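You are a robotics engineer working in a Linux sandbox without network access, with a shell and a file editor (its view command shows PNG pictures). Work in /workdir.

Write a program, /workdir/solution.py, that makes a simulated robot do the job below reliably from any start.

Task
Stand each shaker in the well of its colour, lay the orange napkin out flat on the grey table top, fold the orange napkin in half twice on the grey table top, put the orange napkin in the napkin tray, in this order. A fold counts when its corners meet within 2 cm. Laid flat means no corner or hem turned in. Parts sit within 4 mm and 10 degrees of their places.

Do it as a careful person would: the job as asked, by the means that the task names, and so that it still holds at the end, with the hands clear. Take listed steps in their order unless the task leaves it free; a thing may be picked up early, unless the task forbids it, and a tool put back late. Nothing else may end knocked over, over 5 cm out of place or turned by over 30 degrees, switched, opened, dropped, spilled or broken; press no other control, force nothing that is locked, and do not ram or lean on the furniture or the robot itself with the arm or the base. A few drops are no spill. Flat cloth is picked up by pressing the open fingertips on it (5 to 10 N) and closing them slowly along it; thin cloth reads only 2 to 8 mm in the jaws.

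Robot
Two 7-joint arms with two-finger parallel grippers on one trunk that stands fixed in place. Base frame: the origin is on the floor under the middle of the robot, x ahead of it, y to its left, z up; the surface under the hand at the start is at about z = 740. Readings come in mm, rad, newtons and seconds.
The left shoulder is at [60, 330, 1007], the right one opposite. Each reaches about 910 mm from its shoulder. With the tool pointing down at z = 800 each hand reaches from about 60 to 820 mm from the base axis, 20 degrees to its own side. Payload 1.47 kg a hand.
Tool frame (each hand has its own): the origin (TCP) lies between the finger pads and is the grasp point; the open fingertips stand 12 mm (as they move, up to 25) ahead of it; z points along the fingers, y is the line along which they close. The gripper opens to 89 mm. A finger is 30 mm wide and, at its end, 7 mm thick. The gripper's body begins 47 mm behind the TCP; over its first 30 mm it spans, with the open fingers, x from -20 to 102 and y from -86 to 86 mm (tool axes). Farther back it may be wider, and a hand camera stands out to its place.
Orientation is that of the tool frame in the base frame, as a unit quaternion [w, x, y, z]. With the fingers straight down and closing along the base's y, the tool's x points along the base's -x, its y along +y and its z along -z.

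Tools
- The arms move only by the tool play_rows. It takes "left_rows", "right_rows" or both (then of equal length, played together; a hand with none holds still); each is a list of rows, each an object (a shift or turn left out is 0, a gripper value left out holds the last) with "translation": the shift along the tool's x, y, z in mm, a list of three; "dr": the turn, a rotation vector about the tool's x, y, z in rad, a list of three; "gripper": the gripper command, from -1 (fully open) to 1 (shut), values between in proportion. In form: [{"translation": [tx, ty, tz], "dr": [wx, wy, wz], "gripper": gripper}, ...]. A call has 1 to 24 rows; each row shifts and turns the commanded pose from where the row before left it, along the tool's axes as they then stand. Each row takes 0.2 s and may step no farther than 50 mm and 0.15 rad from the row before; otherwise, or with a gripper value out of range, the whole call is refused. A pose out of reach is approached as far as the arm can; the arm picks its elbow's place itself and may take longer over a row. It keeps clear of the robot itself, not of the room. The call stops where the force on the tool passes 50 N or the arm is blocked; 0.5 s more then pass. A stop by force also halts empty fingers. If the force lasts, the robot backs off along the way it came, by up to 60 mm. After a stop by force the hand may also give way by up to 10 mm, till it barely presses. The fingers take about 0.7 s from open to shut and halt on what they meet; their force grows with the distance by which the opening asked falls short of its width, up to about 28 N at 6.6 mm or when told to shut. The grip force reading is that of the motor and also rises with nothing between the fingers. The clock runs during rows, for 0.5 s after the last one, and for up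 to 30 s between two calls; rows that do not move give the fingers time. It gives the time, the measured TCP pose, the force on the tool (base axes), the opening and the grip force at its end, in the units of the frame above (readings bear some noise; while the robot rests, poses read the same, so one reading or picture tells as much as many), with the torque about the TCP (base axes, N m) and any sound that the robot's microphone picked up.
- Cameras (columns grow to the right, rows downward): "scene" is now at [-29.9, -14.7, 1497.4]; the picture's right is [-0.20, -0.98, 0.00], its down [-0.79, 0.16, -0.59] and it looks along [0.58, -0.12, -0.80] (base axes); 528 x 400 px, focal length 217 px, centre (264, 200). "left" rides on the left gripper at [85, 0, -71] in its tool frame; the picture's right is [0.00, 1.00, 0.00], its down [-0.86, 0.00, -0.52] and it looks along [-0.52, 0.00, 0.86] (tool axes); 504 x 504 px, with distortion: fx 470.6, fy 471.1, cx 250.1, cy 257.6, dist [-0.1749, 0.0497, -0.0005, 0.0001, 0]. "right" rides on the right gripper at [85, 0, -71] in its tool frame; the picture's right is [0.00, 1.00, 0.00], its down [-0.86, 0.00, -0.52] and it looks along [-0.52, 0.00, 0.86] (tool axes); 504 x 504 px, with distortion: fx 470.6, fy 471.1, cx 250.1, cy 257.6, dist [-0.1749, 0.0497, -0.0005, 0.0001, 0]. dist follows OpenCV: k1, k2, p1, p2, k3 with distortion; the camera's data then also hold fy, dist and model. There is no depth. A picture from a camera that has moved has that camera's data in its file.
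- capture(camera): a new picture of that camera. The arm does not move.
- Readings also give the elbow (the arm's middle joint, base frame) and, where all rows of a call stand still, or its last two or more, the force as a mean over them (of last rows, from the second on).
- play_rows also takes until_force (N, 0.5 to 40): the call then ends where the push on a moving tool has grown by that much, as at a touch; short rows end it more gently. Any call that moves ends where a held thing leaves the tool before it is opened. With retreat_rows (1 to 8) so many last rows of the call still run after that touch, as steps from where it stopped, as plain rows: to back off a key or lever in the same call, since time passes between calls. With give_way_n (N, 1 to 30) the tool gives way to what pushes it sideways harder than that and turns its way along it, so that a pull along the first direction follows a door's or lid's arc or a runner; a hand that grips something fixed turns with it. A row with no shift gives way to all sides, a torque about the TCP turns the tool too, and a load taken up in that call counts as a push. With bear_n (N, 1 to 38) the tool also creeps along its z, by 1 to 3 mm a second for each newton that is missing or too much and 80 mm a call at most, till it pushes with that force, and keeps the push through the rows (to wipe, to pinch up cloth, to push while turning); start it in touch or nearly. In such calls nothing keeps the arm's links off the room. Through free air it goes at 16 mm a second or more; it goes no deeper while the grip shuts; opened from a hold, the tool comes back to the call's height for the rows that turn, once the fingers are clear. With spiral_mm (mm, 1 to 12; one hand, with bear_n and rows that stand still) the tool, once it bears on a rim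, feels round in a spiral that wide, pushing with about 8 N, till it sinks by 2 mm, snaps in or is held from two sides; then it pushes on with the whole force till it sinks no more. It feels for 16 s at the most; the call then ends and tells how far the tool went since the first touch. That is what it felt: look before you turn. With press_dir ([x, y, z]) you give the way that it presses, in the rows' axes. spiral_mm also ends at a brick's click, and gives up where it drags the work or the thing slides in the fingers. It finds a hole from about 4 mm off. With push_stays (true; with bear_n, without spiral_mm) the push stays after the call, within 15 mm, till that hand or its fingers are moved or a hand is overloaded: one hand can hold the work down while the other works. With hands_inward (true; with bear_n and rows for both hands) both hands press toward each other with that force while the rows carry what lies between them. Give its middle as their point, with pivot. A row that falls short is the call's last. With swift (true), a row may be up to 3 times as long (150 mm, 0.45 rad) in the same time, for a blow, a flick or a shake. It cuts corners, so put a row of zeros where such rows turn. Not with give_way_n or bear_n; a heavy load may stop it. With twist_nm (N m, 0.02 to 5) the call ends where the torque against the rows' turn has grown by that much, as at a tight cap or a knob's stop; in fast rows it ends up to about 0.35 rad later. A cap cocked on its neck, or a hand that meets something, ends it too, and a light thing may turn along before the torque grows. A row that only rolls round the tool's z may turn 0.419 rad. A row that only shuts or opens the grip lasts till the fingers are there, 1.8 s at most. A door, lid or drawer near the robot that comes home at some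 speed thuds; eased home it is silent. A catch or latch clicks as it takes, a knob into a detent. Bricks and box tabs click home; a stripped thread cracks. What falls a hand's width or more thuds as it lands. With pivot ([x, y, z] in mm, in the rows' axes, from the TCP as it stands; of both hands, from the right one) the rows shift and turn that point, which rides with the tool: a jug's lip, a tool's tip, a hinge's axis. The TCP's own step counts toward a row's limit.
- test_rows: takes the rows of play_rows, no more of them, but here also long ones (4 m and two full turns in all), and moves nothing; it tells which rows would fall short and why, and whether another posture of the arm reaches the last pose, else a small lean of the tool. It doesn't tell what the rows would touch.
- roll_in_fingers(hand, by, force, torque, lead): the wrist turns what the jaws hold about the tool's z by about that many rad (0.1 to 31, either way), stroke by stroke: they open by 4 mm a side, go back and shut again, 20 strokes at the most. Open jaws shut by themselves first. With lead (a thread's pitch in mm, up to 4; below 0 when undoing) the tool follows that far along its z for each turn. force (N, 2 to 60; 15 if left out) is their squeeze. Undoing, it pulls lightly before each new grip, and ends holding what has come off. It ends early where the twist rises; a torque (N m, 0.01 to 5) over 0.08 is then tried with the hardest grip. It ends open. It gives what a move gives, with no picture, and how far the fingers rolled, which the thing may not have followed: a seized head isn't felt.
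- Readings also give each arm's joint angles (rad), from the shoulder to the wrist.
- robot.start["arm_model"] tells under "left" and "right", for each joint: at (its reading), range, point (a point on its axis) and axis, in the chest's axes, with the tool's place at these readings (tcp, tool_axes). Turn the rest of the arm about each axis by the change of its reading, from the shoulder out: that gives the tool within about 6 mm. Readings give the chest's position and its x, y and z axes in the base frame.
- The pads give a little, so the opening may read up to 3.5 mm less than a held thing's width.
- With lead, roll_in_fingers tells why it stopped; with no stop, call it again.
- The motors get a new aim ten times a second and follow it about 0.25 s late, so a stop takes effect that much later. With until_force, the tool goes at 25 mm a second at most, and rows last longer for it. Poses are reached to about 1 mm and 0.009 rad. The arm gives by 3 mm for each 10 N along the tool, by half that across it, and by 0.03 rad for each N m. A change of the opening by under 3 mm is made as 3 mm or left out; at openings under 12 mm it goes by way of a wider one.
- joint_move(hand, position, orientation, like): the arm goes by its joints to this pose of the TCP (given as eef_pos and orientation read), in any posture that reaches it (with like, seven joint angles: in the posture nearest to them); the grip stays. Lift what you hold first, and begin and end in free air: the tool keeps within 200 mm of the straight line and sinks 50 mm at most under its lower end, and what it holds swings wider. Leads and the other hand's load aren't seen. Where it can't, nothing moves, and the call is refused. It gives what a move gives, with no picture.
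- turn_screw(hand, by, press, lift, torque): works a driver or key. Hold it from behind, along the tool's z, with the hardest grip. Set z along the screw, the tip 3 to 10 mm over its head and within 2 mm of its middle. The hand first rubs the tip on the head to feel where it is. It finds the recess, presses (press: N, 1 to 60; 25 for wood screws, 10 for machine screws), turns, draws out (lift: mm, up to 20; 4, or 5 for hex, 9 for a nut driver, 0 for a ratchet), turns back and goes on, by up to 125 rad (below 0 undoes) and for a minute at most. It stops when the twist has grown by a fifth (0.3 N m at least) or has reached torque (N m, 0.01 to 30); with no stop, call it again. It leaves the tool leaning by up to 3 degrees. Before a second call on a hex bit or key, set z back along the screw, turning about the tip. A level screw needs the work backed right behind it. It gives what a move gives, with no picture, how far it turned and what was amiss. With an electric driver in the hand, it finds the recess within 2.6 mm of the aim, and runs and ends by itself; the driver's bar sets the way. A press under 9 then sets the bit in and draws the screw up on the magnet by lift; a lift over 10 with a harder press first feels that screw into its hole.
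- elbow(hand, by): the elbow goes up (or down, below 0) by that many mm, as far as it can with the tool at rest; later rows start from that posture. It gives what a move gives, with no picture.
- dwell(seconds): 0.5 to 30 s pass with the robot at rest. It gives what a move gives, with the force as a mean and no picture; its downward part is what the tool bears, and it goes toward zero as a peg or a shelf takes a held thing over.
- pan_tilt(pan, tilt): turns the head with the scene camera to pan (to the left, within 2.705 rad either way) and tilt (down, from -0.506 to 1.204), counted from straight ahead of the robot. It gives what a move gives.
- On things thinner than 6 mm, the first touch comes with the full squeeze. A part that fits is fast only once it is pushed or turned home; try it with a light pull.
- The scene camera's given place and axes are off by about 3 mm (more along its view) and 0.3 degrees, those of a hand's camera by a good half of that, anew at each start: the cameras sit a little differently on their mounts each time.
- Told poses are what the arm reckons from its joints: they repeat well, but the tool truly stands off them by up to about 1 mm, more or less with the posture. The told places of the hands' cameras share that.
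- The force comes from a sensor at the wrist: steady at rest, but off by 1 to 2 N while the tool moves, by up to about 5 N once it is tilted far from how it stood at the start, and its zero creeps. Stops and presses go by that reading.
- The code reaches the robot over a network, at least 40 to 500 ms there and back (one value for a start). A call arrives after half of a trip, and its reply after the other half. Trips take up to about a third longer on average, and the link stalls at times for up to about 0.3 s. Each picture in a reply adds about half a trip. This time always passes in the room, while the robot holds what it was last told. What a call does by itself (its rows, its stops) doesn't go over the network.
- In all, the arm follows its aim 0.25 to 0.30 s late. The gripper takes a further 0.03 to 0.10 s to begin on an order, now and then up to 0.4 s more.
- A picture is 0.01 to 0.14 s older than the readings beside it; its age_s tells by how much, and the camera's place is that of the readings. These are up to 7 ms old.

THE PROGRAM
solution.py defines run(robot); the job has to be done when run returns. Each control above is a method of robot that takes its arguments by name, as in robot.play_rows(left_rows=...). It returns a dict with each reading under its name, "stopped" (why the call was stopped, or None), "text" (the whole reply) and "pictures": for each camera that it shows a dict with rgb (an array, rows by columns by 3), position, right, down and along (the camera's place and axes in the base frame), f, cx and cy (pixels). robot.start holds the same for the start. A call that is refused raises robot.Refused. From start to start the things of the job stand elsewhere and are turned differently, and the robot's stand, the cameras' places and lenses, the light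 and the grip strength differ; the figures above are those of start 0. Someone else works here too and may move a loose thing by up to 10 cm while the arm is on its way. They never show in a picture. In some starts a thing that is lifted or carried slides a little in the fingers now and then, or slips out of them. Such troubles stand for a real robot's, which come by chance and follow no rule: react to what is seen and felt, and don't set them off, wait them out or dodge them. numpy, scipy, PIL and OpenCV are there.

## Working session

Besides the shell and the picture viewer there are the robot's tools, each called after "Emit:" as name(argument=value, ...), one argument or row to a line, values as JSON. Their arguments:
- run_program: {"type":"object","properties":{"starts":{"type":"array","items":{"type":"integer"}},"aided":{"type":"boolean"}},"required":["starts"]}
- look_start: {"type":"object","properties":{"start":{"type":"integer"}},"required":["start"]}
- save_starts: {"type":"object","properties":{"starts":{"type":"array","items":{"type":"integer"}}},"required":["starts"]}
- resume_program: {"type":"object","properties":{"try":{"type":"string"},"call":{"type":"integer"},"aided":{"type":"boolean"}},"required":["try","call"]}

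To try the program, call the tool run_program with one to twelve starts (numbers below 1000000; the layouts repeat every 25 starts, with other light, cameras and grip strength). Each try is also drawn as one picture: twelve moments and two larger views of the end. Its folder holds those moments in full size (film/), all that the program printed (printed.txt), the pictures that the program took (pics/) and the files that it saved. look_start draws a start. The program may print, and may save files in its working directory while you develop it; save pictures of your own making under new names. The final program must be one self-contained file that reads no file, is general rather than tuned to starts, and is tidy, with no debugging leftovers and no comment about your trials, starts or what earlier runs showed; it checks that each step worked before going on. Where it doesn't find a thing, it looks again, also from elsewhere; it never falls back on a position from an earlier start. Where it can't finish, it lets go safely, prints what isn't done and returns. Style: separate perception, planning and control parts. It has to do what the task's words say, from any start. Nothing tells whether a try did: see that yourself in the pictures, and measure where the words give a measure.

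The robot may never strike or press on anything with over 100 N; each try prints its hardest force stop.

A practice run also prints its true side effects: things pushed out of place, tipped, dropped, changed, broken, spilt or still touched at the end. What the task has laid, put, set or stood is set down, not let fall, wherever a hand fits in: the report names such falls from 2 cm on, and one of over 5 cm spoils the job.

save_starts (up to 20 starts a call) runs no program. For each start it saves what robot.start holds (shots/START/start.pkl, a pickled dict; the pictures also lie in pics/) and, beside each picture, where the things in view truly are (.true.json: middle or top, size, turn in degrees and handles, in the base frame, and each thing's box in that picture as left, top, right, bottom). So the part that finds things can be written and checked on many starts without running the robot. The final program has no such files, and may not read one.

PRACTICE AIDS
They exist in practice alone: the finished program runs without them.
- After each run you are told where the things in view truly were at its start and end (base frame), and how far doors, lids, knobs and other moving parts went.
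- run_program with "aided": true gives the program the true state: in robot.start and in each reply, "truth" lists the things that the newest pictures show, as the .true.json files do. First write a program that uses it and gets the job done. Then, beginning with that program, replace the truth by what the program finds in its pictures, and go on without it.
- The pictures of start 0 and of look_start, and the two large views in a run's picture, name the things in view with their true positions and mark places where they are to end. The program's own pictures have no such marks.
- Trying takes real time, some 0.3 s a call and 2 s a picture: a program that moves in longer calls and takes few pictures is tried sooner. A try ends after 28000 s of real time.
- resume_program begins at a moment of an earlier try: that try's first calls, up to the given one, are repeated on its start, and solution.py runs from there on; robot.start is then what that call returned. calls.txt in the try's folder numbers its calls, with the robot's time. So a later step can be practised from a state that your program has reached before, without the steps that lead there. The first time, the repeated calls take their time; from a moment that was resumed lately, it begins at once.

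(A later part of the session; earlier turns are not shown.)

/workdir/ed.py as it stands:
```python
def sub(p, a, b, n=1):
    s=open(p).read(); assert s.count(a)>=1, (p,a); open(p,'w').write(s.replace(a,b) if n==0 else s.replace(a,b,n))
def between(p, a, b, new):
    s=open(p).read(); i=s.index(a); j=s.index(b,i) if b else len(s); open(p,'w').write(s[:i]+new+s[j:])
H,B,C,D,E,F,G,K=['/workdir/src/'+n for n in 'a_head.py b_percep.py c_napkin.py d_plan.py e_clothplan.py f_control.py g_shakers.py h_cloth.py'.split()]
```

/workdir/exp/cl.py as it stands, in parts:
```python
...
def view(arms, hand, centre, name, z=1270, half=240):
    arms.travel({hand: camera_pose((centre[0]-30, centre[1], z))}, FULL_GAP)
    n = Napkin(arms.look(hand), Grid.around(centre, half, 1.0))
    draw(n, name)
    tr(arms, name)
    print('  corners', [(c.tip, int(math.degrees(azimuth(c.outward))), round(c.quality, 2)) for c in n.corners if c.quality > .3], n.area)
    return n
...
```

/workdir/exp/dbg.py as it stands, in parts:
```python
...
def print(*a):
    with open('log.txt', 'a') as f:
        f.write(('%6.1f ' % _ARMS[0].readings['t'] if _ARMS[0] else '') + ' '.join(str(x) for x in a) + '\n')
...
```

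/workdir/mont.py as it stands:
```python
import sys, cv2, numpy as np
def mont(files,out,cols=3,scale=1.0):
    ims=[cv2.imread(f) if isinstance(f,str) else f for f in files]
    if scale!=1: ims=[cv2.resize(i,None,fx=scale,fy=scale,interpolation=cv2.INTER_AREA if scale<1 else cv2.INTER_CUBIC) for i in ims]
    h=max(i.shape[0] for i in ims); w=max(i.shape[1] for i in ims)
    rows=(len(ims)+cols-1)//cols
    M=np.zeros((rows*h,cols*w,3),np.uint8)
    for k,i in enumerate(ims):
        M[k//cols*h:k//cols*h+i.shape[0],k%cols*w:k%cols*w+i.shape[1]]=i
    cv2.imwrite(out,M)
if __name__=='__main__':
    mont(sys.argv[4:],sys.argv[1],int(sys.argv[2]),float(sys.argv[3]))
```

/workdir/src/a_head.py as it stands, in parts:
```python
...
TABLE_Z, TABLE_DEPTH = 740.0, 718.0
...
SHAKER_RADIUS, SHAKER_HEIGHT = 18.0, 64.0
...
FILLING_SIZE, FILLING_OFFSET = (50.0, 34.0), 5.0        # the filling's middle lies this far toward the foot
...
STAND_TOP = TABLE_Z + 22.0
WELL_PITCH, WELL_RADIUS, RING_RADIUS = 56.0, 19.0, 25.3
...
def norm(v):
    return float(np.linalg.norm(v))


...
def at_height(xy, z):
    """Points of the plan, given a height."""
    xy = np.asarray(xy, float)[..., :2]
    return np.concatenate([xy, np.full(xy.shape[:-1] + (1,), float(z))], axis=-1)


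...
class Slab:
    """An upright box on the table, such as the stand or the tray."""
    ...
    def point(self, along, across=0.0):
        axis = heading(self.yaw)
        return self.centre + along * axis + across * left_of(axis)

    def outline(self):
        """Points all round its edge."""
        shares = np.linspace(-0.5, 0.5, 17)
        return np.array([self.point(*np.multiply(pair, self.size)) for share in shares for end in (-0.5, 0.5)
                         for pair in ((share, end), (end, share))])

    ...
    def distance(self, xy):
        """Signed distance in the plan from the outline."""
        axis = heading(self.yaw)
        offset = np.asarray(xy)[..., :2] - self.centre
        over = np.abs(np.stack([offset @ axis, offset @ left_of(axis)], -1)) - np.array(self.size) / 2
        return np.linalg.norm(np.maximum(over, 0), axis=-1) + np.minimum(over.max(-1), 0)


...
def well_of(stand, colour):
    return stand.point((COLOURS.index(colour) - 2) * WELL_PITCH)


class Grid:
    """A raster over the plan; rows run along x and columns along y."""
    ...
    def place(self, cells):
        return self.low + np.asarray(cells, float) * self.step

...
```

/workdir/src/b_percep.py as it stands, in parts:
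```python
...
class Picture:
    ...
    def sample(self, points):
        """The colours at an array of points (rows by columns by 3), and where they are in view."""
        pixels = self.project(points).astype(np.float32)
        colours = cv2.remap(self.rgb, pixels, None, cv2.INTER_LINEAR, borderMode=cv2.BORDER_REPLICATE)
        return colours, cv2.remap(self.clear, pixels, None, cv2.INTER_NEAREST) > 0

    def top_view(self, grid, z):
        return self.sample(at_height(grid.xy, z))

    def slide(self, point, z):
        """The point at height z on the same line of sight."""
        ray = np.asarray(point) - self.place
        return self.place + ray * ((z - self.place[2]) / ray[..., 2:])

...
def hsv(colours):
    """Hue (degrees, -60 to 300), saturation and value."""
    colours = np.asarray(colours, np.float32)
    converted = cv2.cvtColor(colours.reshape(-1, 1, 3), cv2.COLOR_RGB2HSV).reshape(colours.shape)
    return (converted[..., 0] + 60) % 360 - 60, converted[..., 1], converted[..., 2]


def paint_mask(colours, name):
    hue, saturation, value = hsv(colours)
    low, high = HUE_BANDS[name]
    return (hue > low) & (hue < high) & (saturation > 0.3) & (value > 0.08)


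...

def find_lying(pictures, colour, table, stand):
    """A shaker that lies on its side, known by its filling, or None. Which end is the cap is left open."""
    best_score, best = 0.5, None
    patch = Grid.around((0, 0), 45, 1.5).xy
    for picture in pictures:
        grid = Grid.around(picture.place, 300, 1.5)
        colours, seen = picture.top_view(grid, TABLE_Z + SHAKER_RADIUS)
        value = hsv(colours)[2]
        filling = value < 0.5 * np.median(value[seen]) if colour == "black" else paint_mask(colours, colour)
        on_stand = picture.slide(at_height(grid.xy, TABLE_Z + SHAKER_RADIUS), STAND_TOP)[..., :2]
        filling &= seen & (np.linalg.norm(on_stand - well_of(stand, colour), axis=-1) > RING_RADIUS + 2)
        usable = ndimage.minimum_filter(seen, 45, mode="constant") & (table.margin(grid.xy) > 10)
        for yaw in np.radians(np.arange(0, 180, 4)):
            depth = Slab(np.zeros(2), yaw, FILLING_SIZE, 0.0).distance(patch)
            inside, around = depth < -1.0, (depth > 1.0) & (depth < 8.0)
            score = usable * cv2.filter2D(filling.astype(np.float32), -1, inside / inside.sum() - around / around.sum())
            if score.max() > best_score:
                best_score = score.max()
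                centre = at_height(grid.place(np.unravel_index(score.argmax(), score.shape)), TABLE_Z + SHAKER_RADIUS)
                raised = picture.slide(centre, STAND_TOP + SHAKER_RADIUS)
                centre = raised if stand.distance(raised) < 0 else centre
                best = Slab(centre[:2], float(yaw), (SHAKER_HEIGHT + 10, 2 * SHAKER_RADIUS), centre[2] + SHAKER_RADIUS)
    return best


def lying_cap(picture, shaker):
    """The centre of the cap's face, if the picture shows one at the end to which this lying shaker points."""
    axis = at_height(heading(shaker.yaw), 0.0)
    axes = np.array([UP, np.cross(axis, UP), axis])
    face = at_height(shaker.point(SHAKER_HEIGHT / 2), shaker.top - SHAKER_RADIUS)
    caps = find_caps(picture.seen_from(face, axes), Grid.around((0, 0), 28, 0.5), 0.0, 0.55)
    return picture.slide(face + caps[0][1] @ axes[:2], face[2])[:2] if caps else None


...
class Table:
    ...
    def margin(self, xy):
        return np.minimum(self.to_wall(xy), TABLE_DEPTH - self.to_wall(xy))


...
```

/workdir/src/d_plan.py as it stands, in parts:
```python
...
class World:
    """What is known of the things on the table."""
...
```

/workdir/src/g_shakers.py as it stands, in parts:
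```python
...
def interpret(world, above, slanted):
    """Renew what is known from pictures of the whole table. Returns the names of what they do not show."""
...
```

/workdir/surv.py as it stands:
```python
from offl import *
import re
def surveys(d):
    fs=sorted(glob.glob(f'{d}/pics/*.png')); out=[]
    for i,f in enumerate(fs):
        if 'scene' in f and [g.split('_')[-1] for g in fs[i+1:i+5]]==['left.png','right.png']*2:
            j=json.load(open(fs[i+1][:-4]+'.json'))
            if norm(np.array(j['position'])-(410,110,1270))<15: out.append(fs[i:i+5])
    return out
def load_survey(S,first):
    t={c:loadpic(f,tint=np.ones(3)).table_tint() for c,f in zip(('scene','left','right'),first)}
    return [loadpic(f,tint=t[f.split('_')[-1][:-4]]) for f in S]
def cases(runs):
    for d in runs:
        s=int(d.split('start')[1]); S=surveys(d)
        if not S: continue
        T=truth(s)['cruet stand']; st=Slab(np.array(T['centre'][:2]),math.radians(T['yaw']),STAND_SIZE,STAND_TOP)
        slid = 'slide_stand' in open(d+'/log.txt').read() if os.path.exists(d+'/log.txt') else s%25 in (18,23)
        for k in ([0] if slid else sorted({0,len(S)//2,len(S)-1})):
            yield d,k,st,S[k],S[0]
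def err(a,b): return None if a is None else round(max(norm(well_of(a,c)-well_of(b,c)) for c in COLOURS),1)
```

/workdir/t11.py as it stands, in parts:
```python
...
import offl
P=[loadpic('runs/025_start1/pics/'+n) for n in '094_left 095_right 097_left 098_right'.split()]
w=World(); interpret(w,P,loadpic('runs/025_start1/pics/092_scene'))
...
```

View /workdir/m0.png

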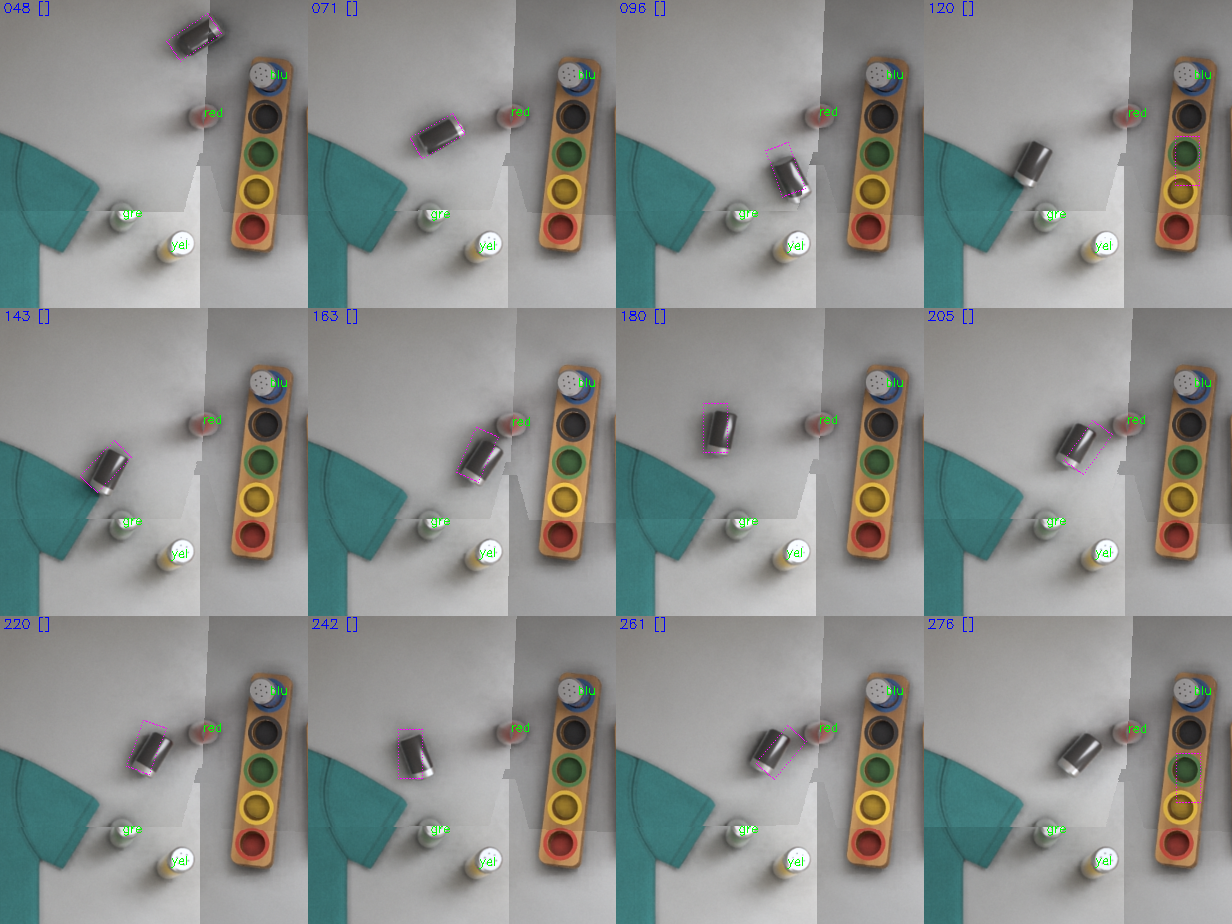

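```bash
cd /workdir && python3 - <<'EOF'
from ed import *
between(B,"def find_lying","def lying_cap",'''def filling_likeness(colours, colour):
    """How much each cell of a top view, at 1.5 mm a cell, looks like this shaker's filling; highlights are bridged."""
    if colour == "black":
        _, saturation, value = hsv(colours)
        around = cv2.resize(ndimage.percentile_filter(value[::8, ::8], 65, 9), value.shape[::-1])
        likeness = np.clip((0.7 - value / (around + 1e-3)) / 0.2, 0, 1) * (saturation < 0.3)
    else:
        likeness = paint_mask(colours, colour)
    return ndimage.grey_closing(likeness.astype(np.float32), 7)


def toward_cap(picture, filling):
    """A lying shaker, as a Slab that points to its cap: the end of the filling beyond which the picture is the more varied."""
    patch = Grid((28, -15), (39, 15), 1.0).xy
    ends = [replace(filling, yaw=filling.yaw + flip) for flip in (0.0, math.pi)]
    views = [picture.sample(at_height(end.point(patch[..., :1], patch[..., 1:]), end.top - SHAKER_RADIUS))[0] for end in ends]
    end = ends[np.argmax([np.log(view.mean(-1) + 0.05).std(axis=1).mean() for view in views])]
    return replace(end, centre=end.point(FILLING_OFFSET), size=(SHAKER_HEIGHT, 2 * SHAKER_RADIUS))


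def find_lying(pictures, colour, table, stand):
    """A shaker that lies on its side, known by its filling, or None."""
    best_score, best = 0.4, None
    patch = Grid.around((0, 0), 45, 1.5).xy
    for picture in pictures:
        height = picture.place[2] - TABLE_Z
        grid = Grid.around(picture.place, 0.56 * height, 1.5)
        colours, seen = picture.top_view(grid, TABLE_Z + SHAKER_RADIUS)
        on_stand = picture.slide(at_height(grid.xy, TABLE_Z + SHAKER_RADIUS), STAND_TOP)[..., :2]
        likeness = filling_likeness(colours, colour) * seen * (np.linalg.norm(on_stand - well_of(stand, colour), axis=-1) > RING_RADIUS + 2)
        weight = ndimage.minimum_filter(seen, 45, mode="constant") * (table.margin(grid.xy) > 10)
        weight = weight * (1 - 0.4 * np.linalg.norm(grid.xy - picture.place[:2], axis=-1) / height)
        for yaw in np.radians(np.arange(0, 180, 4)):
            depth = Slab(np.zeros(2), yaw, FILLING_SIZE, 0.0).distance(patch)
            inside, around = depth < -1.0, (depth > 1.0) & (depth < 8.0)
            score = weight * cv2.filter2D(likeness.astype(np.float32), -1, inside / inside.sum() - around / around.sum())
            if score.max() > best_score:
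                best_score = score.max()
                centre = at_height(grid.place(np.unravel_index(score.argmax(), score.shape)), TABLE_Z + SHAKER_RADIUS)
                raised = picture.slide(centre, STAND_TOP + SHAKER_RADIUS)
                centre = raised if stand.distance(raised) < 0 else centre
                best = toward_cap(picture, Slab(centre[:2], float(yaw), FILLING_SIZE, centre[2] + SHAKER_RADIUS))
    SC.append(round(float(best_score), 2))
    return best
SC = []


''')
EOF
cat > t47.py <<'EOF'
from surv import *
from mont import mont
ims=[]
def show(d,ks,half=75,step=0.8):
    S=surveys(d); w=World()
    for k,s in enumerate(S):
        if k>max(ks): break
        ps=load_survey(s,S[0]); SC.clear(); miss=interpret(w,ps[1:],ps[0])
        if k not in ks: continue
        print(k,s[0][-14:],miss,SC,{n:(sl.centre,round(sl.yaw,2),sl.top) for n,sl in w.lying.items()})
        for n,sl in w.lying.items():
            g=Grid.around(sl.centre,half,step); p=min(ps[1:],key=lambda p:norm(p.place[:2]-sl.centre)); col,_=p.top_view(g,TABLE_Z+18)
            im=(np.clip(col,0,1)*255).astype(np.uint8)[::-1,::-1,::-1].copy()
            px=lambda p:(int(g.shape[1]-1-(p[1]-g.low[1])/step),int(g.shape[0]-1-(p[0]-g.low[0])/step))
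            for p in sl.outline(): cv2.circle(im,px(p),0,(255,0,255),-1)
            cv2.circle(im,px(sl.point(45)),3,(0,255,0),-1)
            cv2.putText(im,d[5:8]+' '+s[0].split('/')[-1][:3],(3,12),0,.45,(255,0,0),1); ims.append(im)
if __name__=='__main__':
    show('runs/071_start34',range(1,16)); show('runs/071_start40',range(3,6)); show('runs/025_start1',range(1,5))
    mont(ims,'m0.png',7,1)
EOF
time python3 t47.py
```

```text
1 /048_scene.png [] [0.64] {'black': (array([827.4, -96.2]), 5.31, 776.0)}
2 /071_scene.png [] [0.68] {'black': (array([680. ,   0.3]), 5.24, 776.0)}
3 /096_scene.png [] [0.67] {'black': (array([622. , -56.6]), 3.56, 776.0)}
4 /120_scene.png [] [0.68] {'black': (array([642.3,  34.7]), 2.65, 776.0)}
5 /143_scene.png [] [0.67] {'black': (array([642.2,  36. ]), 2.58, 776.0)}
6 /163_scene.png [] [0.54] {'black': (array([661.6, -65.3]), 2.51, 776.0)}
7 /180_scene.png [] [0.65] {'black': (array([694.7,  42.3]), 2.93, 776.0)}
8 /205_scene.png [] [0.6] {'black': (array([675.9, -28.3]), 2.65, 776.0)}
9 /220_scene.png [] [0.61] {'black': (array([674.4, -29.1]), 2.65, 776.0)}
10 /242_scene.png [] [0.69] {'black': (array([668. ,  39.2]), 3.56, 776.0)}
11 /261_scene.png [] [0.59] {'black': (array([678.9, -31.1]), 2.65, 776.0)}
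12 /276_scene.png [] [0.59] {'black': (array([678.6, -30.3]), 2.09, 776.0)}
13 /297_scene.png [] [0.59] {'black': (array([679. , -30.9]), 2.09, 776.0)}
14 /311_scene.png [] [0.59] {'black': (array([674.5, -35.1]), 2.44, 776.0)}
15 /334_scene.png [] [0.87] {'black': (array([678.7,   6. ]), 1.75, 776.0)}
3 /106_scene.png [] [0.64] {'yellow': (array([612.3, -79.8]), 0.42, 776.0)}
4 /138_scene.png [] [0.58] {'yellow': (array([ 611.4, -133.4]), 5.79, 776.0)}
5 /166_scene.png [] [] {}
1 /053_scene.png [] [] {}
2 /092_scene.png [] [0.75] {'red': (array([ 770.1, -118.6]), 2.44, 776.0)}
3 /144_scene.png [] [0.47] {'black': (array([771.6, 117.7]), 3.63, 798.0)}
real	1m31.688s
user	1m29.889s
sys	0m5.536s
```

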